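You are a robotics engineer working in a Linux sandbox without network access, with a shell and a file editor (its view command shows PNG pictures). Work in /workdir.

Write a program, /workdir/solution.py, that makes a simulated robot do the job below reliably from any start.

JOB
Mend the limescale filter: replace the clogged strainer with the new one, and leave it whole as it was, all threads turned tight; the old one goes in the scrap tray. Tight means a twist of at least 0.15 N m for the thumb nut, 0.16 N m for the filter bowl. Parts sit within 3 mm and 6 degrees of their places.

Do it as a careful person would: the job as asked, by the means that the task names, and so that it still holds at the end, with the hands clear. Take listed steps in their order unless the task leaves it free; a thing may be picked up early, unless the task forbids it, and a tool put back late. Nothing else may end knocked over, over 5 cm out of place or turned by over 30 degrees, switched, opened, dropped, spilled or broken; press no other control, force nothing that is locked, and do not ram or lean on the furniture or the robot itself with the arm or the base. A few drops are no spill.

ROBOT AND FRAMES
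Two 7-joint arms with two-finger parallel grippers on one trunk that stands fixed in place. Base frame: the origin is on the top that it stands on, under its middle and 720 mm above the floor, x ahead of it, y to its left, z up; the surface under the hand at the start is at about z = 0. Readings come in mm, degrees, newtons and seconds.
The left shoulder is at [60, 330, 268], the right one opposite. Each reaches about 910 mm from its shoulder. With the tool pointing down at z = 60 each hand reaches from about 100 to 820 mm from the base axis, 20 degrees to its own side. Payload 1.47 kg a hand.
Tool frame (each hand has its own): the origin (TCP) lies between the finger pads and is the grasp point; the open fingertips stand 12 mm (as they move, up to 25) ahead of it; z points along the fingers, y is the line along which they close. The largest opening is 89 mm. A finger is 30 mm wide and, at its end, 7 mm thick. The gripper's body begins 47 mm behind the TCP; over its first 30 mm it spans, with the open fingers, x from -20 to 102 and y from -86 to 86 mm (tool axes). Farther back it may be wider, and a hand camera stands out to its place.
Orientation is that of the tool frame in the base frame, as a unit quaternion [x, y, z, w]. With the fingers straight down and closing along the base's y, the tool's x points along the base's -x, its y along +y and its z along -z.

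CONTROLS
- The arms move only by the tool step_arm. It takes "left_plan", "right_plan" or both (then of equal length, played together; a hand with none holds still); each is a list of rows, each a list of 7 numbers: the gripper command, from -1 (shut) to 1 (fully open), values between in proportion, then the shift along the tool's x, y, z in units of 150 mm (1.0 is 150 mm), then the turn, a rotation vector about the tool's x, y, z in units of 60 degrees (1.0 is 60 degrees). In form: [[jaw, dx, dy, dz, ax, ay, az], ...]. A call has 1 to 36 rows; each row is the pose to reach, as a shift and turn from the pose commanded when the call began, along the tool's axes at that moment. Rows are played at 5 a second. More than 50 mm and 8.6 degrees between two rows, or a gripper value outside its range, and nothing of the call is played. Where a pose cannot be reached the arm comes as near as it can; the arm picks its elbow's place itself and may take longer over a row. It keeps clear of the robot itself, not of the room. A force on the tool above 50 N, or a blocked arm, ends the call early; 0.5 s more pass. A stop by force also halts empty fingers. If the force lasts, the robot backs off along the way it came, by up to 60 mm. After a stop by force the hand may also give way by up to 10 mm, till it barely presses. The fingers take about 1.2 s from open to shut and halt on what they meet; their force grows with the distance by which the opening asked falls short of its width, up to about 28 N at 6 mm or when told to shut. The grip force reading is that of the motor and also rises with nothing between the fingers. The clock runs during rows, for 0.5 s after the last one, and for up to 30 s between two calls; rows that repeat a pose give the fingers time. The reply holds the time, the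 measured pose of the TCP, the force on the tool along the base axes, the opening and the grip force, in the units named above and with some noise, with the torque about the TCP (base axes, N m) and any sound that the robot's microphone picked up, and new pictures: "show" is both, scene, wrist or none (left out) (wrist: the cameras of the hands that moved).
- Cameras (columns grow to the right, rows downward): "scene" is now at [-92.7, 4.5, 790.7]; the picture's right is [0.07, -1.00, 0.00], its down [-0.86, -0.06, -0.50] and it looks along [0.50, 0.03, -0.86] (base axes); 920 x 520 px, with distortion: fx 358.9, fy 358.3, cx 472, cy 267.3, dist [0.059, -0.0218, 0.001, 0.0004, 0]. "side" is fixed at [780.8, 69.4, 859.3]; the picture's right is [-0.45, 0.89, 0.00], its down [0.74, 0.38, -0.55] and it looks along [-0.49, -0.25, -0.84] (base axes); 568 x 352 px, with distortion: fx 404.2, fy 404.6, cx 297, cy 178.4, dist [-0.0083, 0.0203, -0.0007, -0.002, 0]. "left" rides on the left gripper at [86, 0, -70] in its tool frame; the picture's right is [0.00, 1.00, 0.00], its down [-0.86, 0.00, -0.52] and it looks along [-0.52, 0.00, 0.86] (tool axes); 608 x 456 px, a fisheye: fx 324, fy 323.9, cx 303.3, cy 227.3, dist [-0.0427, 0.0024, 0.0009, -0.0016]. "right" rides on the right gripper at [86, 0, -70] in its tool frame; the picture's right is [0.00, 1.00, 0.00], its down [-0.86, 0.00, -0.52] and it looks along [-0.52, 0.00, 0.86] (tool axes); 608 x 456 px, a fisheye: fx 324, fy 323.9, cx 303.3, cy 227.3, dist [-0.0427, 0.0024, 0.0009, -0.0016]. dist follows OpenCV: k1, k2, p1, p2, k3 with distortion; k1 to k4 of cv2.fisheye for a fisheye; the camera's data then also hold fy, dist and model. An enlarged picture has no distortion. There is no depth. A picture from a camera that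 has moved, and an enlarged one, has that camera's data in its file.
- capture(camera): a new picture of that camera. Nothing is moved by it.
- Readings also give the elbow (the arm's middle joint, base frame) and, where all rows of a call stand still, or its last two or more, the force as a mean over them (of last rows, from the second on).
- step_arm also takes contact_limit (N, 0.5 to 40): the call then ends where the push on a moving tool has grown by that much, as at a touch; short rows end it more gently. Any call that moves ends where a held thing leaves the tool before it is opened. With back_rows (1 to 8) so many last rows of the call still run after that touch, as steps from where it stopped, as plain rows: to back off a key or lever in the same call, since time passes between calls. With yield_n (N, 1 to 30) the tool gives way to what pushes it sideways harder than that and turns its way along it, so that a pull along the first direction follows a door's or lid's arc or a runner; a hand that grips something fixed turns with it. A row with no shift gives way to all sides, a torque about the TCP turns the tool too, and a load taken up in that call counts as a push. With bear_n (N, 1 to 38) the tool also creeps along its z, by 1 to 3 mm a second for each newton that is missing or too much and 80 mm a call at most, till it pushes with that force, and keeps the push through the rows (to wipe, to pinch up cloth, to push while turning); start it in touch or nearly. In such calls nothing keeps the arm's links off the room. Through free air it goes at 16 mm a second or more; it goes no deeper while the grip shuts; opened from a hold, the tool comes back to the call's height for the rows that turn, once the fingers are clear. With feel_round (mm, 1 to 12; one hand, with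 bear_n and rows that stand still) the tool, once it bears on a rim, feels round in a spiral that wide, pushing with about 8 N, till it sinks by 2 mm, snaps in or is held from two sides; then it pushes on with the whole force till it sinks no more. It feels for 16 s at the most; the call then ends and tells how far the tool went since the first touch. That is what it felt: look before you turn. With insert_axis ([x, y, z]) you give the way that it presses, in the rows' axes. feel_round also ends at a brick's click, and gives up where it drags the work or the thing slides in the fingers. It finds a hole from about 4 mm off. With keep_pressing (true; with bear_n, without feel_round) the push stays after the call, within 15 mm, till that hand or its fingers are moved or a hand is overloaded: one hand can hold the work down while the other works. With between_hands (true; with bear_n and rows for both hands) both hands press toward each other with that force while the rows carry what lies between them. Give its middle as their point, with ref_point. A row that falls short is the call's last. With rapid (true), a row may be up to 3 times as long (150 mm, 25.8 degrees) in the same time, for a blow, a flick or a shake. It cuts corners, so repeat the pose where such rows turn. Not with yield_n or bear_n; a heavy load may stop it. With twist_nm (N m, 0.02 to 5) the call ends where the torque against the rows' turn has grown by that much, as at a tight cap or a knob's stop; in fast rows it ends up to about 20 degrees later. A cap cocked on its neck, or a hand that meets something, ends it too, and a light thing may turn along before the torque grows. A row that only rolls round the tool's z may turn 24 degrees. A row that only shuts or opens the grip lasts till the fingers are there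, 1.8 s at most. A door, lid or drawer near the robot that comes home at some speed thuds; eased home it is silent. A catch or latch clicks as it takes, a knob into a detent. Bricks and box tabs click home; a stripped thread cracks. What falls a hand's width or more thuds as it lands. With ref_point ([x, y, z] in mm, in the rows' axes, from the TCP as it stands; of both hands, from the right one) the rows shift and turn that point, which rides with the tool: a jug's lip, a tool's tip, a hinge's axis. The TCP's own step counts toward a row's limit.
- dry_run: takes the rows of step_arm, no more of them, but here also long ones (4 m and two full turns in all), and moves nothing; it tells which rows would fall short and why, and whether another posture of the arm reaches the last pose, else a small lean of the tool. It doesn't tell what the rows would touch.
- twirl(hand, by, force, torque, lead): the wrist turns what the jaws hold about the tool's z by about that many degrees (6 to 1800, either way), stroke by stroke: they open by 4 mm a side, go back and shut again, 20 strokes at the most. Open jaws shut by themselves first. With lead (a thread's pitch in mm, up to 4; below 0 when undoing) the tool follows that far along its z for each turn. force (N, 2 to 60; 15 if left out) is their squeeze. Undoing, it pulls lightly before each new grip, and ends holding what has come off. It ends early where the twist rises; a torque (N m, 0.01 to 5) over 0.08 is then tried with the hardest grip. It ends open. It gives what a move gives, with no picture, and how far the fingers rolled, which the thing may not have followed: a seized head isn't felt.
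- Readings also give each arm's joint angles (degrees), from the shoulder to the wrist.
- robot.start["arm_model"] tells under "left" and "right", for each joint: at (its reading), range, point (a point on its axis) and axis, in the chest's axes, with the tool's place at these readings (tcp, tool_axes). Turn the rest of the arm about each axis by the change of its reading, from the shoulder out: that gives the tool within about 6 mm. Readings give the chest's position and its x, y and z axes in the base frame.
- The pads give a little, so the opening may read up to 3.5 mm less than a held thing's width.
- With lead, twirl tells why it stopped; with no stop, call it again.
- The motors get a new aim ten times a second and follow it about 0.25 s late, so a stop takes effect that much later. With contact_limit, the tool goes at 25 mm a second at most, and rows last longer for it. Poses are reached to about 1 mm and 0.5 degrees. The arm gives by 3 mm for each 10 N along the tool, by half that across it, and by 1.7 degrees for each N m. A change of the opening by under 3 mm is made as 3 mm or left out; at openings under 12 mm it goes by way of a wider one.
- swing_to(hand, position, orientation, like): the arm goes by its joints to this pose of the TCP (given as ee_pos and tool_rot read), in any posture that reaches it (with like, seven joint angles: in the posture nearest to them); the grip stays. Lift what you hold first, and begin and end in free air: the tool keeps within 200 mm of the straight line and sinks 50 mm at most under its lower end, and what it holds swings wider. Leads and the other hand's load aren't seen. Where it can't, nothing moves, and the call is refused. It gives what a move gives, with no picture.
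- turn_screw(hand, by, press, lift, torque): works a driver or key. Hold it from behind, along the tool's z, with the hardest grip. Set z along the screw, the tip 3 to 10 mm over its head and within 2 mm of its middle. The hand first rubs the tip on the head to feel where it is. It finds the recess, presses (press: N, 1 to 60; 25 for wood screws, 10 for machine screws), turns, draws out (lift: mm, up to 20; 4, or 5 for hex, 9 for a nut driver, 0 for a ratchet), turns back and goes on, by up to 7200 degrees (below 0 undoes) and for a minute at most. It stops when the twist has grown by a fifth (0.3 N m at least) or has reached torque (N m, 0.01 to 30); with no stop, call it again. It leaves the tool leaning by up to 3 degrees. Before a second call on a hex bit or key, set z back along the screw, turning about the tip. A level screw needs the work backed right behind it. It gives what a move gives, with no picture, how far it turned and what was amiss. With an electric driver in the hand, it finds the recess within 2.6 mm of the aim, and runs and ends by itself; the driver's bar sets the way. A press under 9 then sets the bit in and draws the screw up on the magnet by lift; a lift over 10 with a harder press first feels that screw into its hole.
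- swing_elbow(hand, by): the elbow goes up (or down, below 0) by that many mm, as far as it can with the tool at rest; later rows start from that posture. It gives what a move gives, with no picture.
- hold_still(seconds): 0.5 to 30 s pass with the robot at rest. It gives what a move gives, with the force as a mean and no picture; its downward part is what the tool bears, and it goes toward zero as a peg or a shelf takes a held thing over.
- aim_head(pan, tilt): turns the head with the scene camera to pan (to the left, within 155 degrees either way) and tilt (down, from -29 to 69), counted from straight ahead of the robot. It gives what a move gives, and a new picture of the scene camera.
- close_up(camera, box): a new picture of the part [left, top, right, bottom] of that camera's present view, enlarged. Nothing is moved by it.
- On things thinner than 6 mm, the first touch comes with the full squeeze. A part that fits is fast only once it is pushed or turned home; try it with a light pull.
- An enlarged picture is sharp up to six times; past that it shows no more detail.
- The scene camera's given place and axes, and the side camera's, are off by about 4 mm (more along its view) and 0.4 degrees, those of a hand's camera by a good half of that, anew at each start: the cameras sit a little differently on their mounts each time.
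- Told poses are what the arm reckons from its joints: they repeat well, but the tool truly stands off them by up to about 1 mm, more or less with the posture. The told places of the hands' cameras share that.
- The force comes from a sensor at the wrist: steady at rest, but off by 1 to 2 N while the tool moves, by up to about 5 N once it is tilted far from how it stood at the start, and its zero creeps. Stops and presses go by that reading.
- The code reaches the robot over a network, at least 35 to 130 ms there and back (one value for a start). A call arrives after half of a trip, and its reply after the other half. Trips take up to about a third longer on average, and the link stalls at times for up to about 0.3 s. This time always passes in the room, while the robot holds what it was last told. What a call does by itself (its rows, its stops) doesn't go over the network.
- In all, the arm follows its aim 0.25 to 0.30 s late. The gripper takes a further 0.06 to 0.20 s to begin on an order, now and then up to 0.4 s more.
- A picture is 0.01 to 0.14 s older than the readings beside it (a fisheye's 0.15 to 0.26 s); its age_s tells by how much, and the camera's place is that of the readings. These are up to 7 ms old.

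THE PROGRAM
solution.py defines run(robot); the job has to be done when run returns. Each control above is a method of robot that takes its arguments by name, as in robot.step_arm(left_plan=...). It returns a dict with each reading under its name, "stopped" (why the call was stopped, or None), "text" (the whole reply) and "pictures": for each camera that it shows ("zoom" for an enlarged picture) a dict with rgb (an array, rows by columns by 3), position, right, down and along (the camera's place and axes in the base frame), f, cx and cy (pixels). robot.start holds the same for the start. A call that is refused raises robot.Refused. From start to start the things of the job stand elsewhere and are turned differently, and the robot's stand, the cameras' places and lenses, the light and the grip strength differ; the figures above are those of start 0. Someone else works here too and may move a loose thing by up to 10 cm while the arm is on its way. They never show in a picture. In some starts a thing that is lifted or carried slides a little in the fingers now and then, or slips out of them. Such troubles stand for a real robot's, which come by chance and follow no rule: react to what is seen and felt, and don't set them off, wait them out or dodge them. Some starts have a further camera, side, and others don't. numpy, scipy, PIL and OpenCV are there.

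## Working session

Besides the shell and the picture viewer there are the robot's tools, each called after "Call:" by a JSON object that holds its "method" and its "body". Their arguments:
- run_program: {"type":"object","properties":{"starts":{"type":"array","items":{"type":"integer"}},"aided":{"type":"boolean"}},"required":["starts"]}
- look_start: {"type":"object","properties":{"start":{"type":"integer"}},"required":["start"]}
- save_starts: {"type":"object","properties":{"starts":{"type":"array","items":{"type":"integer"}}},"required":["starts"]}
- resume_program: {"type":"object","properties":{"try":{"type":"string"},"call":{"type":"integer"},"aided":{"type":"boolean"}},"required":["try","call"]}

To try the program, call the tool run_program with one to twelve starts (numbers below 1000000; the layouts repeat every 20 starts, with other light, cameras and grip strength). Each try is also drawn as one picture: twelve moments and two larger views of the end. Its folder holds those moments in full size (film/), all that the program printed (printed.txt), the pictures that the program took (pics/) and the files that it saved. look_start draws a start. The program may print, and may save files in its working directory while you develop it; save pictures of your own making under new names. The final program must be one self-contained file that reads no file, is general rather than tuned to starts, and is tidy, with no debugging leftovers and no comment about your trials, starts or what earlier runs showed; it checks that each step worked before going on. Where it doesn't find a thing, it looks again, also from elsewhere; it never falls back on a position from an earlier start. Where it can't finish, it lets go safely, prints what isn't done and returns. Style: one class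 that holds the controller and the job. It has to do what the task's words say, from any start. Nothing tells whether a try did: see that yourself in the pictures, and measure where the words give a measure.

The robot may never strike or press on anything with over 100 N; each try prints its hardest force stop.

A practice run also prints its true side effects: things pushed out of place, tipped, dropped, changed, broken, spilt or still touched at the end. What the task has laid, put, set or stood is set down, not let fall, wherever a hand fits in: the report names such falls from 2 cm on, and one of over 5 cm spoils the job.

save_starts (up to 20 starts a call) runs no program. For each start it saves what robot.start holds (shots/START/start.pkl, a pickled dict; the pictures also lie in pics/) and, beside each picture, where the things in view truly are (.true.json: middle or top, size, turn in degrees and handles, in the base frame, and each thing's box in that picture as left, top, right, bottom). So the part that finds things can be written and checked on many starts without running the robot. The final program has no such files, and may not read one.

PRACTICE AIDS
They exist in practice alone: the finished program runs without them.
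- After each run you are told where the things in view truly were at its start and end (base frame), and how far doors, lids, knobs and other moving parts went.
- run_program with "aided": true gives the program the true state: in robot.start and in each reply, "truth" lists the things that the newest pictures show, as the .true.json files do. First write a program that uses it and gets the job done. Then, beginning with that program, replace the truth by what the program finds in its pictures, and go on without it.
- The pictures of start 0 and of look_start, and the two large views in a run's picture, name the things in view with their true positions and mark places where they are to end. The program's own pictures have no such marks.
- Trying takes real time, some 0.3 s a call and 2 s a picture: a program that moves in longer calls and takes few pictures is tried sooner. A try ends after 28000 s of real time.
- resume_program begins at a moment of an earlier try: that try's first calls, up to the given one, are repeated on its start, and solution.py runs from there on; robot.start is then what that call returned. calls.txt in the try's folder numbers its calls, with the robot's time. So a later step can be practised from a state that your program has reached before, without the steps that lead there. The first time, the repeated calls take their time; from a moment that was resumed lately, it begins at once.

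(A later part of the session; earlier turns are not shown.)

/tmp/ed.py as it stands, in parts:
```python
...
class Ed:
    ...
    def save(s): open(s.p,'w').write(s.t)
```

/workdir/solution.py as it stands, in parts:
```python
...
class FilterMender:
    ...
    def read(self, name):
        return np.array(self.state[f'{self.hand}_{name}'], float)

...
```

Call:
{"method": "run_program", "body": {"starts": [7300,7321,7342,7364,7385,7407,7428,7449,7473,7494,7506,7536], "aided": false}}

```text
start 7300: the program ran to its end; ended at 622 s after 426 calls; force stops 0; side effects: none; picture: runs/043_start7300/film.png
truly, at the start (base frame, mm): filter head middle [406.0, -92.0, 60.0], turned -91.0 degrees; new strainer middle [365.0, 209.0, 16.0], turned -69.0 degrees; spacer disc middle [406.0, -92.0, 60.0], turned -91.0 degrees; carbon cartridge middle [406.0, -92.0, 75.0], turned -91.0 degrees; softener cartridge middle [406.0, -92.0, 97.0], turned -91.0 degrees; thumb nut middle [406.0, -92.0, 114.0], turned -91.0 degrees; filter bowl middle [406.0, -92.0, 84.0], turned -91.0 degrees; clogged strainer middle [406.0, -92.0, 45.0], turned -91.0 degrees; filter scrap tray top [339.0, -243.0, 5.0], turned -90.0 degrees; limescale filter leaflet middle [610.0, 0.0, 133.0], turned -89.0 degrees; scrap tray middle [339.0, -243.0, 13.0], turned -90.0 degrees; spares tray middle [365.0, 209.0, 8.0], turned -69.0 degrees; wet flannel middle [497.0, -730.0, 55.0], its own corners [[623.0, -712.0, 43.0], [536.0, -708.0, 43.0], [350.0, -761.0, 43.0], [543.0, -824.0, 44.0]], 49% lying open
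truly, at the end (base frame, mm): filter head middle [406.0, -92.0, 60.0], turned -91.0 degrees; new strainer middle [406.0, -93.0, 45.0], turned -97.0 degrees; spacer disc middle [407.0, -92.0, 60.0], turned -91.0 degrees; carbon cartridge middle [406.0, -92.0, 75.0], turned -99.0 degrees; softener cartridge middle [406.0, -92.0, 97.0], turned -92.0 degrees; thumb nut middle [406.0, -92.0, 114.0], turned 99.0 degrees; filter bowl middle [406.0, -92.0, 84.0], turned -4.0 degrees; clogged strainer middle [339.0, -242.0, 16.0], turned -114.0 degrees; filter scrap tray top [339.0, -243.0, 5.0], turned -90.0 degrees; limescale filter leaflet middle [610.0, 0.0, 133.0], turned -89.0 degrees; scrap tray middle [339.0, -243.0, 13.0], turned -90.0 degrees; spares tray middle [365.0, 209.0, 8.0], turned -69.0 degrees
The filter is mended. The thumb nut was tightened to 0.33 N m, the filter bowl to 0.31 N m.

start 7321: the program ran to its end; ended at 743 s after 452 calls; force stops 0; side effects: none; picture: runs/043_start7321/film.png
truly, at the start (base frame, mm): filter head middle [245.0, 148.0, 60.0], turned -108.0 degrees; new strainer middle [244.0, 305.0, 16.0], turned -90.0 degrees; spacer disc middle [245.0, 148.0, 60.0], turned -108.0 degrees; carbon cartridge middle [245.0, 148.0, 75.0], turned -108.0 degrees; softener cartridge middle [245.0, 148.0, 97.0], turned -108.0 degrees; thumb nut middle [245.0, 148.0, 114.0], turned -108.0 degrees; filter bowl middle [245.0, 148.0, 84.0], turned -108.0 degrees; clogged strainer middle [245.0, 148.0, 45.0], turned -108.0 degrees; filter scrap tray top [253.0, -142.0, 5.0], turned -90.0 degrees; limescale filter leaflet middle [526.0, 110.0, 133.0], turned -90.0 degrees; spares tray middle [244.0, 305.0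, 8.0], turned -90.0 degrees; scrap tray middle [253.0, -142.0, 13.0], turned -90.0 degrees
truly, at the end (base frame, mm): filter head middle [245.0, 148.0, 60.0], turned -108.0 degrees; new strainer middle [245.0, 148.0, 45.0], turned -95.0 degrees; spacer disc middle [245.0, 148.0, 60.0], turned -51.0 degrees; carbon cartridge middle [245.0, 148.0, 75.0], turned -108.0 degrees; softener cartridge middle [245.0, 148.0, 97.0], turned -78.0 degrees; thumb nut middle [245.0, 148.0, 114.0], turned -9.0 degrees; filter bowl middle [245.0, 148.0, 84.0], turned -2.0 degrees; clogged strainer middle [252.0, -144.0, 16.0], turned -132.0 degrees; filter scrap tray top [253.0, -142.0, 5.0], turned -90.0 degrees; spares tray middle [244.0, 305.0, 8.0], turned -90.0 degrees; limescale filter leaflet middle [526.0, 110.0, 133.0], turned -90.0 degrees; scrap tray middle [253.0, -142.0, 13.0], turned -90.0 degrees
Trying again: the spacer disc slipped out of the fingers
Trying again: the fingers missed the filter bowl
The filter is mended. The thumb nut was tightened to 0.31 N m, the filter bowl to 0.29 N m.

start 7342: the program ran to its end; ended at 656 s after 408 calls; force stops 0; side effects: none; picture: runs/043_start7342/film.png
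truly, at the start (base frame, mm): filter head middle [357.0, -98.0, 60.0], turned -42.0 degrees; new strainer middle [161.0, 84.0, 16.0], turned -33.0 degrees; spacer disc middle [357.0, -98.0, 60.0], turned -42.0 degrees; carbon cartridge middle [357.0, -98.0, 75.0], turned -42.0 degrees; softener cartridge middle [357.0, -98.0, 97.0], turned -42.0 degrees; thumb nut middle [357.0, -98.0, 114.0], turned -42.0 degrees; filter bowl middle [357.0, -98.0, 84.0], turned -42.0 degrees; clogged strainer middle [357.0, -98.0, 45.0], turned -42.0 degrees; filter scrap tray top [463.0, -213.0, 5.0], turned -55.0 degrees; limescale filter leaflet middle [483.0, 106.0, 133.0], turned -49.0 degrees; scrap tray middle [463.0, -213.0, 13.0], turned -55.0 degrees; spares tray middle [161.0, 84.0, 8.0], turned -33.0 degrees
truly, at the end (base frame, mm): filter head middle [357.0, -98.0, 60.0], turned -42.0 degrees; new strainer middle [357.0, -98.0, 45.0], turned -69.0 degrees; spacer disc middle [357.0, -98.0, 60.0], turned -42.0 degrees; carbon cartridge middle [358.0, -98.0, 75.0], turned -42.0 degrees; softener cartridge middle [357.0, -98.0, 97.0], turned -42.0 degrees; thumb nut middle [357.0, -98.0, 114.0], turned 162.0 degrees; filter bowl middle [357.0, -98.0, 84.0], turned 54.0 degrees; clogged strainer middle [464.0, -214.0, 16.0], turned -64.0 degrees; filter scrap tray top [463.0, -213.0, 5.0], turned -55.0 degrees; limescale filter leaflet middle [483.0, 106.0, 133.0], turned -49.0 degrees; scrap tray middle [463.0, -213.0, 13.0], turned -55.0 degrees; spares tray middle [161.0, 84.0, 8.0], turned -33.0 degrees
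The filter is mended. The thumb nut was tightened to 0.31 N m, the filter bowl to 0.28 N m.

start 7364: the program ran to its end; ended at 661 s after 412 calls; force stops 0; side effects: none; picture: runs/043_start7364/film.png
truly, at the start (base frame, mm): filter head middle [365.0, -114.0, 60.0], turned -62.0 degrees; new strainer middle [205.0, 36.0, 16.0], turned -72.0 degrees; spacer disc middle [365.0, -114.0, 60.0], turned -62.0 degrees; carbon cartridge middle [365.0, -114.0, 75.0], turned -62.0 degrees; softener cartridge middle [365.0, -114.0, 97.0], turned -62.0 degrees; thumb nut middle [365.0, -114.0, 114.0], turned -62.0 degrees; filter bowl middle [365.0, -114.0, 84.0], turned -62.0 degrees; clogged strainer middle [365.0, -114.0, 45.0], turned -62.0 degrees; filter scrap tray top [491.0, -279.0, 5.0], turned -45.0 degrees; limescale filter leaflet middle [519.0, 81.0, 133.0], turned -42.0 degrees; scrap tray middle [491.0, -279.0, 13.0], turned -45.0 degrees; spares tray middle [205.0, 36.0, 8.0], turned -72.0 degrees
truly, at the end (base frame, mm): filter head middle [365.0, -115.0, 60.0], turned -62.0 degrees; new strainer middle [365.0, -114.0, 45.0], turned -106.0 degrees; spacer disc middle [366.0, -114.0, 60.0], turned -17.0 degrees; carbon cartridge middle [365.0, -115.0, 75.0], turned -62.0 degrees; softener cartridge middle [365.0, -115.0, 97.0], turned 103.0 degrees; thumb nut middle [365.0, -115.0, 114.0], turned 147.0 degrees; filter bowl middle [365.0, -115.0, 84.0], turned 47.0 degrees; clogged strainer middle [495.0, -279.0, 16.0], turned -90.0 degrees; filter scrap tray top [491.0, -279.0, 5.0], turned -45.0 degrees; limescale filter leaflet middle [519.0, 81.0, 133.0], turned -42.0 degrees; scrap tray middle [491.0, -279.0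, 13.0], turned -45.0 degrees; spares tray middle [205.0, 36.0, 8.0], turned -72.0 degrees
The filter is mended. The thumb nut was tightened to 0.33 N m, the filter bowl to 0.28 N m.

start 7385: the program ran to its end; ended at 667 s after 418 calls; force stops 0; side effects: none; picture: runs/043_start7385/film.png
truly, at the start (base frame, mm): filter head middle [214.0, 126.0, 60.0], turned -78.0 degrees; new strainer middle [255.0, 308.0, 16.0], turned -71.0 degrees; spacer disc middle [214.0, 126.0, 60.0], turned -78.0 degrees; carbon cartridge middle [214.0, 126.0, 75.0], turned -78.0 degrees; softener cartridge middle [214.0, 126.0, 97.0], turned -78.0 degrees; thumb nut middle [214.0, 126.0, 114.0], turned -78.0 degrees; filter bowl middle [214.0, 126.0, 84.0], turned -78.0 degrees; clogged strainer middle [214.0, 126.0, 45.0], turned -78.0 degrees; filter scrap tray top [279.0, -137.0, 5.0], turned -99.0 degrees; limescale filter leaflet middle [519.0, 116.0, 133.0], turned -88.0 degrees; scrap tray middle [279.0, -137.0, 13.0], turned -99.0 degrees
truly, at the end (base frame, mm): filter head middle [214.0, 126.0, 60.0], turned -78.0 degrees; new strainer middle [214.0, 127.0, 45.0], turned -71.0 degrees; spacer disc middle [214.0, 127.0, 60.0], turned -78.0 degrees; carbon cartridge middle [214.0, 126.0, 75.0], turned -78.0 degrees; softener cartridge middle [214.0, 127.0, 97.0], turned -78.0 degrees; thumb nut middle [214.0, 126.0, 114.0], turned 89.0 degrees; filter bowl middle [214.0, 126.0, 84.0], turned 32.0 degrees; clogged strainer middle [276.0, -136.0, 16.0], turned -108.0 degrees; filter scrap tray top [279.0, -137.0, 5.0], turned -99.0 degrees; spares tray middle [255.0, 308.0, 8.0], turned -71.0 degrees; limescale filter leaflet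 middle [519.0, 116.0, 133.0], turned -88.0 degrees; scrap tray middle [279.0, -137.0, 13.0], turned -99.0 degrees
The filter is mended. The thumb nut was tightened to 0.38 N m, the filter bowl to 0.28 N m.

start 7407: the program ran to its end; ended at 644 s after 429 calls; force stops 0; side effects: none; picture: runs/043_start7407/film.png
truly, at the start (base frame, mm): filter head middle [325.0, -34.0, 60.0], turned -28.0 degrees; new strainer middle [169.0, 33.0, 16.0], turned -42.0 degrees; spacer disc middle [325.0, -34.0, 60.0], turned -28.0 degrees; carbon cartridge middle [325.0, -34.0, 75.0], turned -28.0 degrees; softener cartridge middle [325.0, -34.0, 97.0], turned -28.0 degrees; thumb nut middle [325.0, -34.0, 114.0], turned -28.0 degrees; filter bowl middle [325.0, -34.0, 84.0], turned -28.0 degrees; clogged strainer middle [325.0, -34.0, 45.0], turned -28.0 degrees; filter scrap tray top [531.0, -280.0, 5.0], turned -51.0 degrees; limescale filter leaflet middle [516.0, 93.0, 133.0], turned -46.0 degrees; scrap tray middle [531.0, -280.0, 13.0], turned -51.0 degrees; spares tray middle [169.0, 33.0, 8.0], turned -42.0 degrees
truly, at the end (base frame, mm): filter head middle [325.0, -34.0, 60.0], turned -28.0 degrees; new strainer middle [326.0, -34.0, 45.0], turned -69.0 degrees; spacer disc middle [325.0, -33.0, 60.0], turned -28.0 degrees; carbon cartridge middle [326.0, -33.0, 75.0], turned -115.0 degrees; softener cartridge middle [326.0, -34.0, 97.0], turned -28.0 degrees; thumb nut middle [325.0, -34.0, 114.0], turned -173.0 degrees; filter bowl middle [325.0, -34.0, 84.0], turned 78.0 degrees; clogged strainer middle [531.0, -277.0, 16.0], turned -69.0 degrees; filter scrap tray top [531.0, -280.0, 5.0], turned -51.0 degrees; limescale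 filter leaflet middle [516.0, 93.0, 133.0], turned -46.0 degrees; spares tray middle [169.0, 33.0, 8.0], turned -42.0 degrees; scrap tray middle [531.0, -280.0, 13.0], turned -51.0 degrees
Trying again: the carbon cartridge slipped out of the fingers
The filter is mended. The thumb nut was tightened to 0.31 N m, the filter bowl to 0.30 N m.

start 7428: the program ran to its end; ended at 738 s after 428 calls; force stops 0; side effects: none; picture: runs/043_start7428/film.png
truly, at the start (base frame, mm): filter head middle [231.0, 139.0, 60.0], turned -99.0 degrees; new strainer middle [261.0, 306.0, 16.0], turned -93.0 degrees; spacer disc middle [231.0, 139.0, 60.0], turned -99.0 degrees; carbon cartridge middle [231.0, 139.0, 75.0], turned -99.0 degrees; softener cartridge middle [231.0, 139.0, 97.0], turned -99.0 degrees; thumb nut middle [231.0, 139.0, 114.0], turned -99.0 degrees; filter bowl middle [231.0, 139.0, 84.0], turned -99.0 degrees; clogged strainer middle [231.0, 139.0, 45.0], turned -99.0 degrees; filter scrap tray top [274.0, -155.0, 5.0], turned -101.0 degrees; limescale filter leaflet middle [508.0, 77.0, 133.0], turned -85.0 degrees; spares tray middle [261.0, 306.0, 8.0], turned -93.0 degrees; scrap tray middle [274.0, -155.0, 13.0], turned -101.0 degrees
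truly, at the end (base frame, mm): filter head middle [231.0, 139.0, 60.0], turned -99.0 degrees; new strainer middle [231.0, 140.0, 45.0], turned -95.0 degrees; spacer disc middle [232.0, 139.0, 60.0], turned -98.0 degrees; carbon cartridge middle [231.0, 139.0, 75.0], turned -98.0 degrees; softener cartridge middle [231.0, 139.0, 97.0], turned -128.0 degrees; thumb nut middle [231.0, 139.0, 114.0], turned 102.0 degrees; filter bowl middle [231.0, 139.0, 84.0], turned 8.0 degrees; clogged strainer middle [273.0, -153.0, 16.0], turned -129.0 degrees; filter scrap tray top [274.0, -155.0, 5.0], turned -101.0 degrees; spares tray middle [261.0, 306.0, 8.0], turned -93.0 degrees; limescale filter leaflet middle [508.0, 77.0, 133.0], turned -85.0 degrees; scrap tray middle [274.0, -155.0, 13.0], turned -101.0 degrees
The filter is mended. The thumb nut was tightened to 0.39 N m, the filter bowl to 0.30 N m.

start 7449: the program ran to its end; ended at 686 s after 435 calls; force stops 0; side effects: none; picture: runs/043_start7449/film.png
truly, at the start (base frame, mm): filter head middle [217.0, 132.0, 60.0], turned -128.0 degrees; new strainer middle [240.0, 322.0, 16.0], turned -95.0 degrees; spacer disc middle [217.0, 132.0, 60.0], turned -128.0 degrees; carbon cartridge middle [217.0, 132.0, 75.0], turned -128.0 degrees; softener cartridge middle [217.0, 132.0, 97.0], turned -128.0 degrees; thumb nut middle [217.0, 132.0, 114.0], turned -128.0 degrees; filter bowl middle [217.0, 132.0, 84.0], turned -128.0 degrees; clogged strainer middle [217.0, 132.0, 45.0], turned -128.0 degrees; filter scrap tray top [267.0, -125.0, 5.0], turned -90.0 degrees; limescale filter leaflet middle [507.0, 77.0, 133.0], turned -97.0 degrees; spares tray middle [240.0, 322.0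, 8.0], turned -95.0 degrees; scrap tray middle [267.0, -125.0, 13.0], turned -90.0 degrees
truly, at the end (base frame, mm): filter head middle [217.0, 132.0, 60.0], turned -128.0 degrees; new strainer middle [217.0, 132.0, 45.0], turned -99.0 degrees; spacer disc middle [218.0, 132.0, 60.0], turned -98.0 degrees; carbon cartridge middle [218.0, 131.0, 75.0], turned -111.0 degrees; softener cartridge middle [217.0, 132.0, 97.0], turned 172.0 degrees; thumb nut middle [217.0, 132.0, 114.0], turned 47.0 degrees; filter bowl middle [217.0, 132.0, 84.0], turned -16.0 degrees; clogged strainer middle [267.0, -124.0, 16.0], turned -154.0 degrees; filter scrap tray top [267.0, -125.0, 5.0], turned -90.0 degrees; spares tray middle [240.0, 322.0, 8.0], turned -95.0 degrees; limescale filter leaflet middle [507.0, 77.0, 133.0], turned -97.0 degrees; scrap tray middle [267.0, -125.0, 13.0], turned -90.0 degrees
The filter is mended. The thumb nut was tightened to 0.25 N m, the filter bowl to 0.28 N m.

start 7473: the program ran to its end; ended at 682 s after 432 calls; force stops 0; side effects: none; picture: runs/043_start7473/film.png
truly, at the start (base frame, mm): filter head middle [215.0, 144.0, 60.0], turned -100.0 degrees; new strainer middle [297.0, 338.0, 16.0], turned -73.0 degrees; spacer disc middle [215.0, 144.0, 60.0], turned -100.0 degrees; carbon cartridge middle [215.0, 144.0, 75.0], turned -100.0 degrees; softener cartridge middle [215.0, 144.0, 97.0], turned -100.0 degrees; thumb nut middle [215.0, 144.0, 114.0], turned -100.0 degrees; filter bowl middle [215.0, 144.0, 84.0], turned -100.0 degrees; clogged strainer middle [215.0, 144.0, 45.0], turned -100.0 degrees; filter scrap tray top [328.0, -106.0, 5.0], turned -98.0 degrees; limescale filter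 leaflet middle [577.0, 164.0, 133.0], turned -90.0 degrees; spares tray middle [297.0, 338.0, 8.0], turned -73.0 degrees; scrap tray middle [328.0, -106.0, 13.0], turned -98.0 degrees
truly, at the end (base frame, mm): filter head middle [216.0, 144.0, 60.0], turned -100.0 degrees; new strainer middle [215.0, 144.0, 45.0], turned -74.0 degrees; spacer disc middle [216.0, 144.0, 60.0], turned -102.0 degrees; carbon cartridge middle [216.0, 144.0, 75.0], turned -101.0 degrees; softener cartridge middle [216.0, 144.0, 97.0], turned -100.0 degrees; thumb nut middle [216.0, 144.0, 114.0], turned 92.0 degrees; filter bowl middle [216.0, 144.0, 84.0], turned 12.0 degrees; clogged strainer middle [326.0, -105.0, 16.0], turned -132.0 degrees; filter scrap tray top [328.0, -106.0, 5.0], turned -98.0 degrees; spares tray middle [297.0, 338.0, 8.0], turned -73.0 degrees; scrap tray middle [328.0, -106.0, 13.0], turned -98.0 degrees; limescale filter leaflet middle [577.0, 164.0, 133.0], turned -90.0 degrees
The filter is mended. The thumb nut was tightened to 0.37 N m, the filter bowl to 0.28 N m.

start 7494: the program ran to its end; ended at 714 s after 428 calls; force stops 0; side effects: none; picture: runs/043_start7494/film.png
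truly, at the start (base frame, mm): filter head middle [217.0, 125.0, 60.0], turned -61.0 degrees; new strainer middle [261.0, 314.0, 16.0], turned -90.0 degrees; spacer disc middle [217.0, 125.0, 60.0], turned -61.0 degrees; carbon cartridge middle [217.0, 125.0, 75.0], turned -61.0 degrees; softener cartridge middle [217.0, 125.0, 97.0], turned -61.0 degrees; thumb nut middle [217.0, 125.0, 114.0], turned -61.0 degrees; filter bowl middle [217.0, 125.0, 84.0], turned -61.0 degrees; clogged strainer middle [217.0, 125.0, 45.0], turned -61.0 degrees; filter scrap tray top [278.0, -132.0, 5.0], turned -89.0 degrees; limescale filter leaflet middle [521.0, 100.0, 133.0], turned -86.0 degrees; spares tray middle [261.0, 314.0, 8.0], turned -90.0 degrees; scrap tray middle [278.0, -132.0, 13.0], turned -89.0 degrees
truly, at the end (base frame, mm): filter head middle [217.0, 125.0, 60.0], turned -61.0 degrees; new strainer middle [217.0, 125.0, 45.0], turned -91.0 degrees; spacer disc middle [217.0, 125.0, 60.0], turned -61.0 degrees; carbon cartridge middle [217.0, 126.0, 75.0], turned -61.0 degrees; softener cartridge middle [216.0, 125.0, 97.0], turned -62.0 degrees; thumb nut middle [217.0, 125.0, 114.0], turned 119.0 degrees; filter bowl middle [217.0, 125.0, 84.0], turned 48.0 degrees; clogged strainer middle [276.0, -132.0, 16.0], turned -90.0 degrees; filter scrap tray top [278.0, -132.0, 5.0], turned -89.0 degrees; spares tray middle [261.0, 314.0, 8.0], turned -90.0 degrees; limescale filter leaflet middle [521.0, 100.0, 133.0], turned -86.0 degrees; scrap tray middle [278.0, -132.0, 13.0], turned -89.0 degrees
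The filter is mended. The thumb nut was tightened to 0.31 N m, the filter bowl to 0.29 N m.

start 7506: the program ran to its end; ended at 667 s after 446 calls; force stops 0; side effects: none; picture: runs/043_start7506/film.png
truly, at the start (base frame, mm): filter head middle [233.0, 133.0, 60.0], turned -97.0 degrees; new strainer middle [259.0, 298.0, 16.0], turned -90.0 degrees; spacer disc middle [233.0, 133.0, 60.0], turned -97.0 degrees; carbon cartridge middle [233.0, 133.0, 75.0], turned -97.0 degrees; softener cartridge middle [233.0, 133.0, 97.0], turned -97.0 degrees; thumb nut middle [233.0, 133.0, 114.0], turned -97.0 degrees; filter bowl middle [233.0, 133.0, 84.0], turned -97.0 degrees; clogged strainer middle [233.0, 133.0, 45.0], turned -97.0 degrees; filter scrap tray top [272.0, -168.0, 5.0], turned -106.0 degrees; limescale filter leaflet middle [506.0, 104.0, 133.0], turned -98.0 degrees; spares tray middle [259.0, 298.0, 8.0], turned -90.0 degrees; scrap tray middle [272.0, -168.0, 13.0], turned -106.0 degrees
truly, at the end (base frame, mm): filter head middle [233.0, 133.0, 60.0], turned -97.0 degrees; new strainer middle [233.0, 133.0, 45.0], turned -93.0 degrees; spacer disc middle [233.0, 134.0, 60.0], turned -98.0 degrees; carbon cartridge middle [233.0, 134.0, 75.0], turned -98.0 degrees; softener cartridge middle [234.0, 133.0, 97.0], turned 173.0 degrees; thumb nut middle [233.0, 133.0, 114.0], turned 95.0 degrees; filter bowl middle [233.0, 133.0, 84.0], turned 12.0 degrees; clogged strainer middle [272.0, -166.0, 16.0], turned -136.0 degrees; filter scrap tray top [272.0, -168.0, 5.0], turned -106.0 degrees; spares tray middle [259.0, 298.0, 8.0], turned -90.0 degrees; limescale filter leaflet middle [506.0, 104.0, 133.0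], turned -98.0 degrees; scrap tray middle [272.0, -168.0, 13.0], turned -106.0 degrees
Trying again: the fingers missed the thumb nut
The filter is mended. The thumb nut was tightened to 0.42 N m, the filter bowl to 0.29 N m.

start 7536: the program ran to its end; ended at 677 s after 415 calls; force stops 0; side effects: none; picture: runs/043_start7536/film.png
truly, at the start (base frame, mm): filter head middle [346.0, -2.0, 60.0], turned -46.0 degrees; new strainer middle [163.0, 52.0, 16.0], turned -64.0 degrees; spacer disc middle [346.0, -2.0, 60.0], turned -46.0 degrees; carbon cartridge middle [346.0, -2.0, 75.0], turned -46.0 degrees; softener cartridge middle [346.0, -2.0, 97.0], turned -46.0 degrees; thumb nut middle [346.0, -2.0, 114.0], turned -46.0 degrees; filter bowl middle [346.0, -2.0, 84.0], turned -46.0 degrees; clogged strainer middle [346.0, -2.0, 45.0], turned -46.0 degrees; filter scrap tray top [456.0, -213.0, 5.0], turned -47.0 degrees; limescale filter leaflet middle [490.0, 116.0, 133.0], turned -46.0 degrees; scrap tray middle [456.0, -213.0, 13.0], turned -47.0 degrees; wet flannel middle [903.0, -483.0, 55.0], its own corners [[980.0, -381.0, 43.0], [915.0, -440.0, 43.0], [821.0, -609.0, 43.0], [1001.0, -517.0, 44.0]], 49% lying open; spares tray middle [163.0, 52.0, 8.0], turned -64.0 degrees; damp guest towel middle [724.0, -721.0, 55.0], its own corners [[767.0, -635.0, 43.0], [658.0, -666.0, 43.0], [677.0, -898.0, 43.0], [867.0, -728.0, 44.0]], 49% lying open
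truly, at the end (base frame, mm): filter head middle [346.0, -2.0, 60.0], turned -46.0 degrees; new strainer middle [345.0, -1.0, 45.0], turned -90.0 degrees; spacer disc middle [345.0, -1.0, 60.0], turned -91.0 degrees; carbon cartridge middle [346.0, -2.0, 75.0], turned -105.0 degrees; softener cartridge middle [345.0, -1.0, 97.0], turned 15.0 degrees; thumb nut middle [346.0, -2.0, 114.0], turned 74.0 degrees; filter bowl middle [346.0, -2.0, 84.0], turned 63.0 degrees; clogged strainer middle [457.0, -211.0, 16.0], turned -78.0 degrees; filter scrap tray top [456.0, -213.0, 5.0], turned -47.0 degrees; limescale filter leaflet middle [490.0, 116.0, 133.0], turned -46.0 degrees; spares tray middle [163.0, 52.0, 8.0], turned -64.0 degrees; scrap tray middle [456.0, -213.0, 13.0], turned -47.0 degrees
The filter is mended. The thumb nut was tightened to 0.38 N m, the filter bowl to 0.29 N m.
```

```bash
cd /workdir && for d in runs/042_* runs/043_*; do cmp -s $d/solution.py solution.py || echo "differs: $d"; done; echo compared; ls -d runs/042_* runs/043_* | wc -l; grep -H "Trying\|Stopped" runs/042_*/printed.txt runs/043_*/printed.txt; python - <<'E'
import glob,re
t=[tuple(map(float,re.findall(r'(\d\.\d+) N m',open(f).read()))) for f in glob.glob('runs/04[23]_*/printed.txt')]
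print(len(t),'nut',min(a for a,b in t),max(a for a,b in t),'bowl',min(b for a,b in t),max(b for a,b in t))
E
ls runs/043_start7506/pics | wc -l; ls runs/043_start7506/pics | grep png | tr '\n' ' '; echo; ls runs/043_start7321/pics | grep png | tr '\n' ' '
```

```text
compared
24
runs/042_start5052/printed.txt:Trying again: the softener cartridge slipped out of the fingers
runs/042_start5052/printed.txt:Trying again: the spacer disc slipped out of the fingers
runs/042_start5073/printed.txt:Trying again: the softener cartridge slipped out of the fingers
runs/042_start5115/printed.txt:Trying again: the filter bowl slipped out of the fingers
runs/042_start5199/printed.txt:Trying again: the clogged strainer slipped out of the fingers
runs/043_start7321/printed.txt:Trying again: the spacer disc slipped out of the fingers
runs/043_start7321/printed.txt:Trying again: the fingers missed the filter bowl
runs/043_start7407/printed.txt:Trying again: the carbon cartridge slipped out of the fingers
runs/043_start7506/printed.txt:Trying again: the fingers missed the thumb nut
24 nut 0.25 0.43 bowl 0.26 0.31
150
000_left.png 000_right.png 000_scene.png 000_side.png 006_scene.png 012_right.png 018_zoom.png 021_zoom.png 023_zoom.png 026_zoom.png 028_zoom.png 031_zoom.png 032_right.png 035_zoom.png 075_zoom.png 081_zoom.png 090_zoom.png 160_zoom.png 165_zoom.png 174_zoom.png 180_zoom.png 184_zoom.png 193_zoom.png 199_zoom.png 203_zoom.png 212_zoom.png 218_zoom.png 222_zoom.png 231_zoom.png 236_zoom.png 240_right.png 244_zoom.png 252_right.png 257_zoom.png 262_zoom.png 265_zoom.png 266_zoom.png 274_zoom.png 278_zoom.png 284_zoom.png 287_zoom.png 288_zoom.png 295_zoom.png 300_zoom.png 305_zoom.png 308_zoom.png 309_zoom.png 312_zoom.png 315_zoom.png 323_zoom.png 327_zoom.png 332_zoom.png 336_zoom.png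 337_zoom.png 344_zoom.png 348_zoom.png 358_zoom.png 359_right.png 360_zoom.png 364_right.png 365_zoom.png 370_zoom.png 375_zoom.png 378_zoom.png 379_zoom.png 382_zoom.png 385_zoom.png 388_zoom.png 443_zoom.png 446_zoom.png 451_zoom.png 454_zoom.png 455_zoom.png 459_zoom.png 494_zoom.png 
000_left.png 000_right.png 000_scene.png 000_side.png 006_scene.png 012_right.png 018_zoom.png 021_zoom.png 023_zoom.png 026_zoom.png 028_zoom.png 031_zoom.png 032_right.png 035_zoom.png 075_zoom.png 081_zoom.png 090_zoom.png 159_zoom.png 164_zoom.png 173_zoom.png 179_zoom.png 183_zoom.png 192_zoom.png 198_zoom.png 203_zoom.png 211_zoom.png 217_zoom.png 224_zoom.png 225_right.png 226_zoom.png 231_zoom.png 236_zoom.png 241_zoom.png 249_zoom.png 255_zoom.png 258_right.png 262_zoom.png 271_right.png 275_zoom.png 281_zoom.png 284_zoom.png 285_zoom.png 292_zoom.png 297_zoom.png 302_zoom.png 305_zoom.png 306_zoom.png 314_zoom.png 318_zoom.png 324_zoom.png 327_zoom.png 328_zoom.png 335_zoom.png 339_zoom.png 345_zoom.png 348_zoom.png 349_zoom.png 356_zoom.png 360_zoom.png 366_zoom.png 369_zoom.png 370_zoom.png 373_zoom.png 434_zoom.png 437_zoom.png 445_zoom.png 446_right.png 447_zoom.png 448_zoom.png 451_zoom.png 457_zoom.png 460_zoom.png 461_zoom.png 464_zoom.png 499_zoom.png 
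```

View /workdir/runs/043_start7321/film.png

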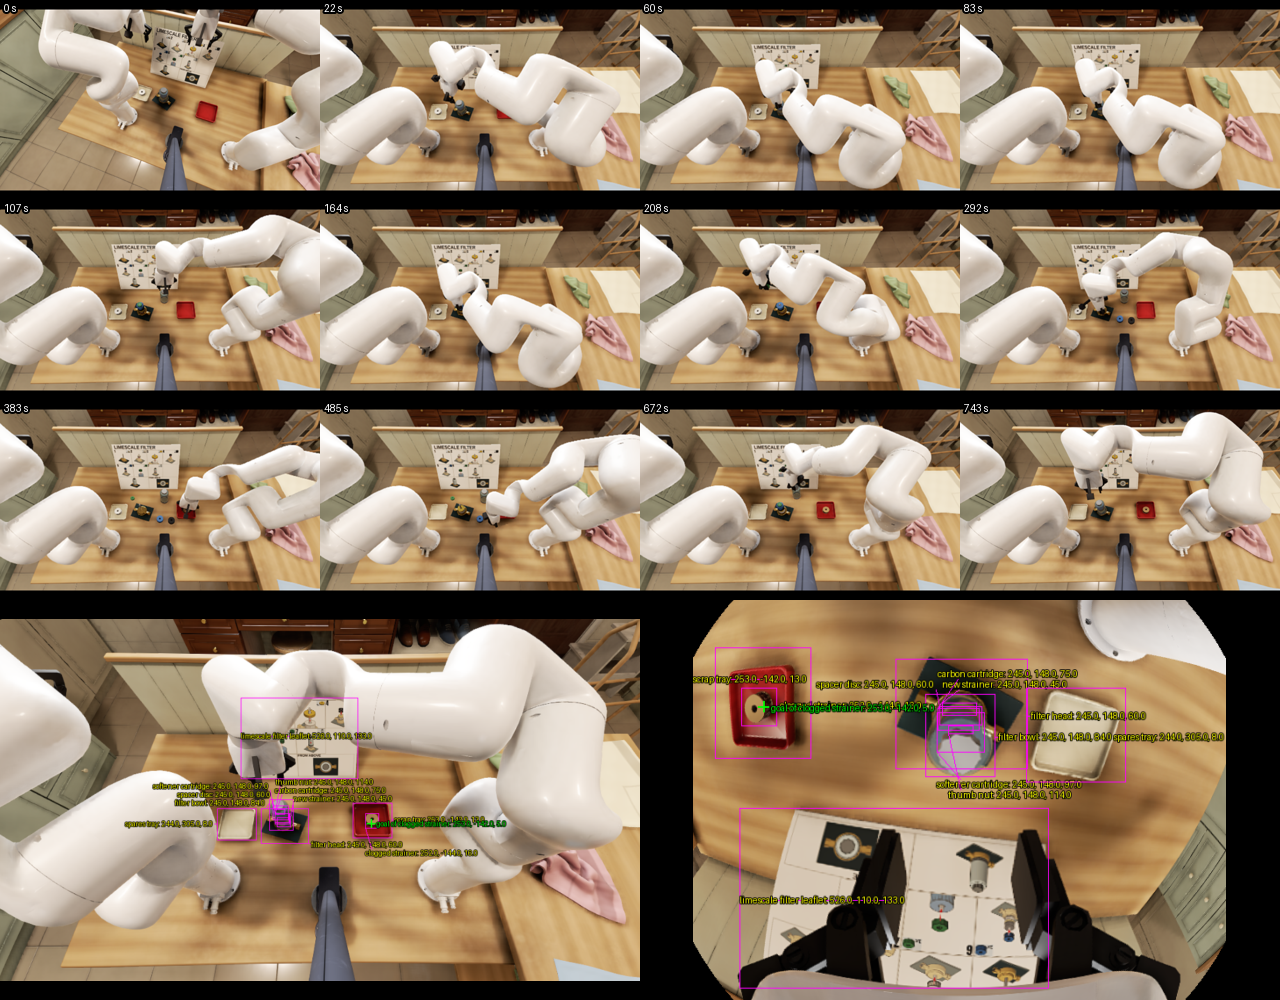

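View /workdir/runs/043_start7506/film.png

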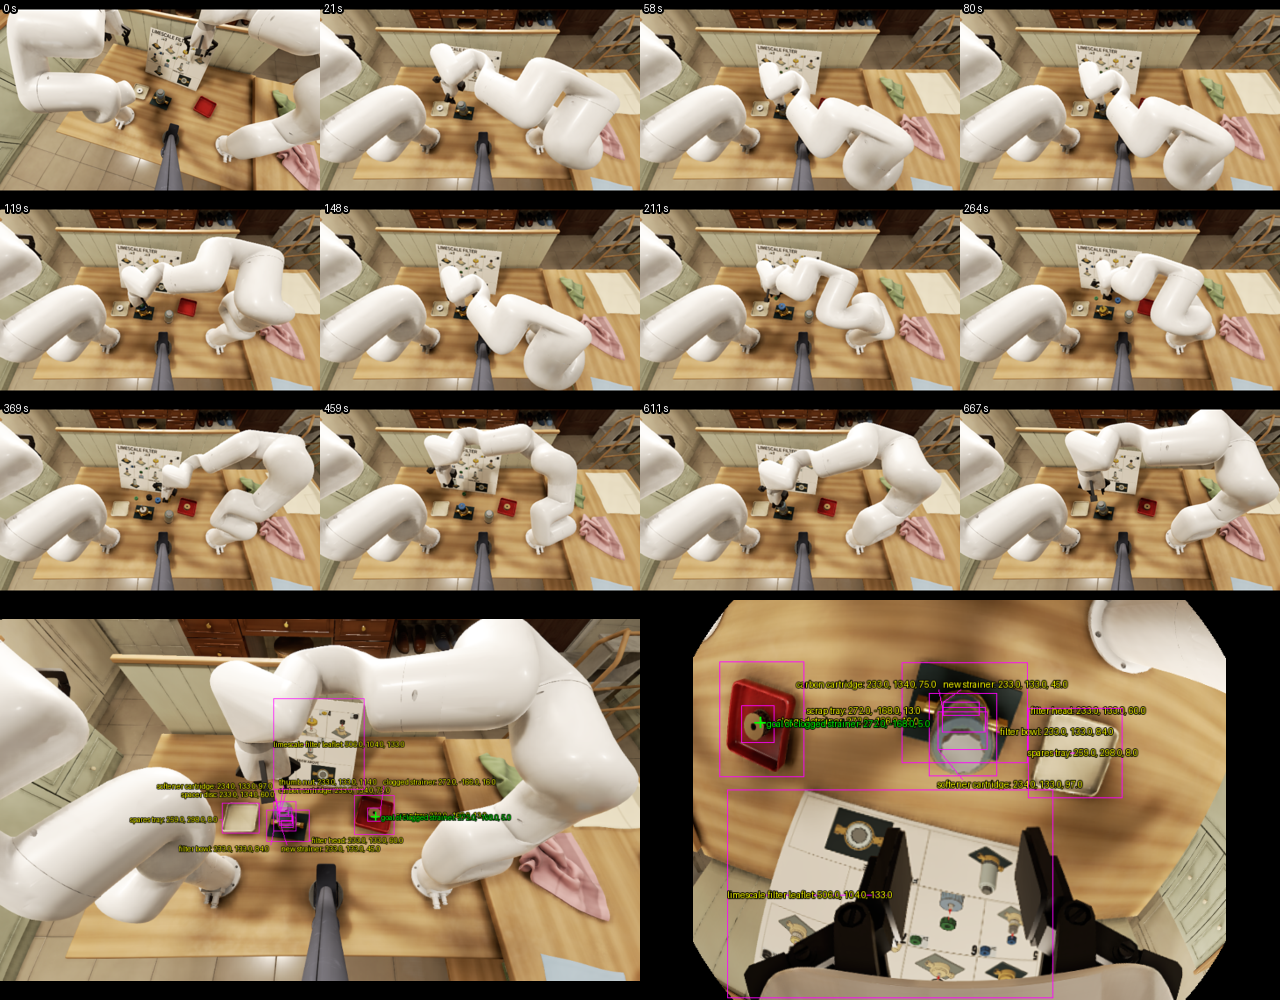

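```bash
cd /workdir && python - <<'E'
from PIL import Image, ImageDraw
rows=[('043_start7506',['348_zoom','358_zoom','359_right','364_right','370_zoom']),('043_start7321',['437_zoom','445_zoom','446_right','448_zoom','451_zoom'])]
W,H=320,260
im=Image.new('RGB',(W*5,H*2))
for r,(d,ns) in enumerate(rows):
    for c,n in enumerate(ns):
        p=Image.open(f'runs/{d}/pics/{n}.png').convert('RGB'); p.thumbnail((W,H))
        ImageDraw.Draw(p).text((4,4),f'{d[-4:]} {n}',fill=(255,255,0))
        im.paste(p,(c*W,r*H))
im.save('/tmp/missed_grips.png')
E
```

```text
(no output)
```

View /tmp/missed_grips.png

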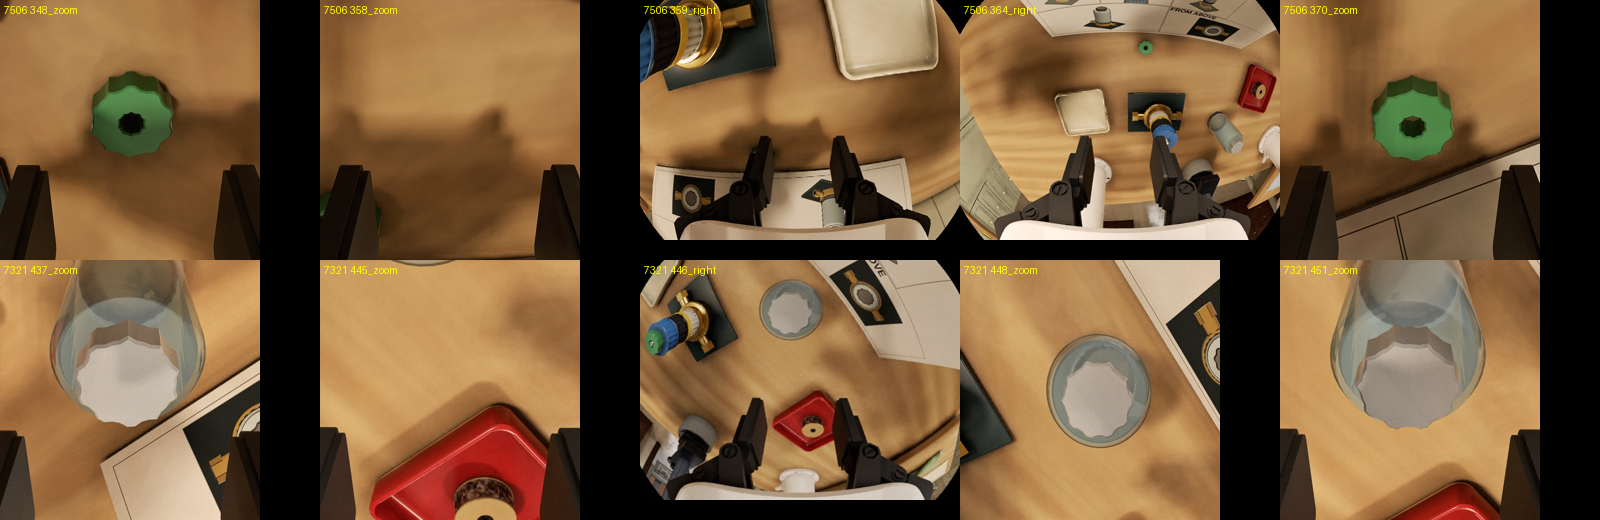

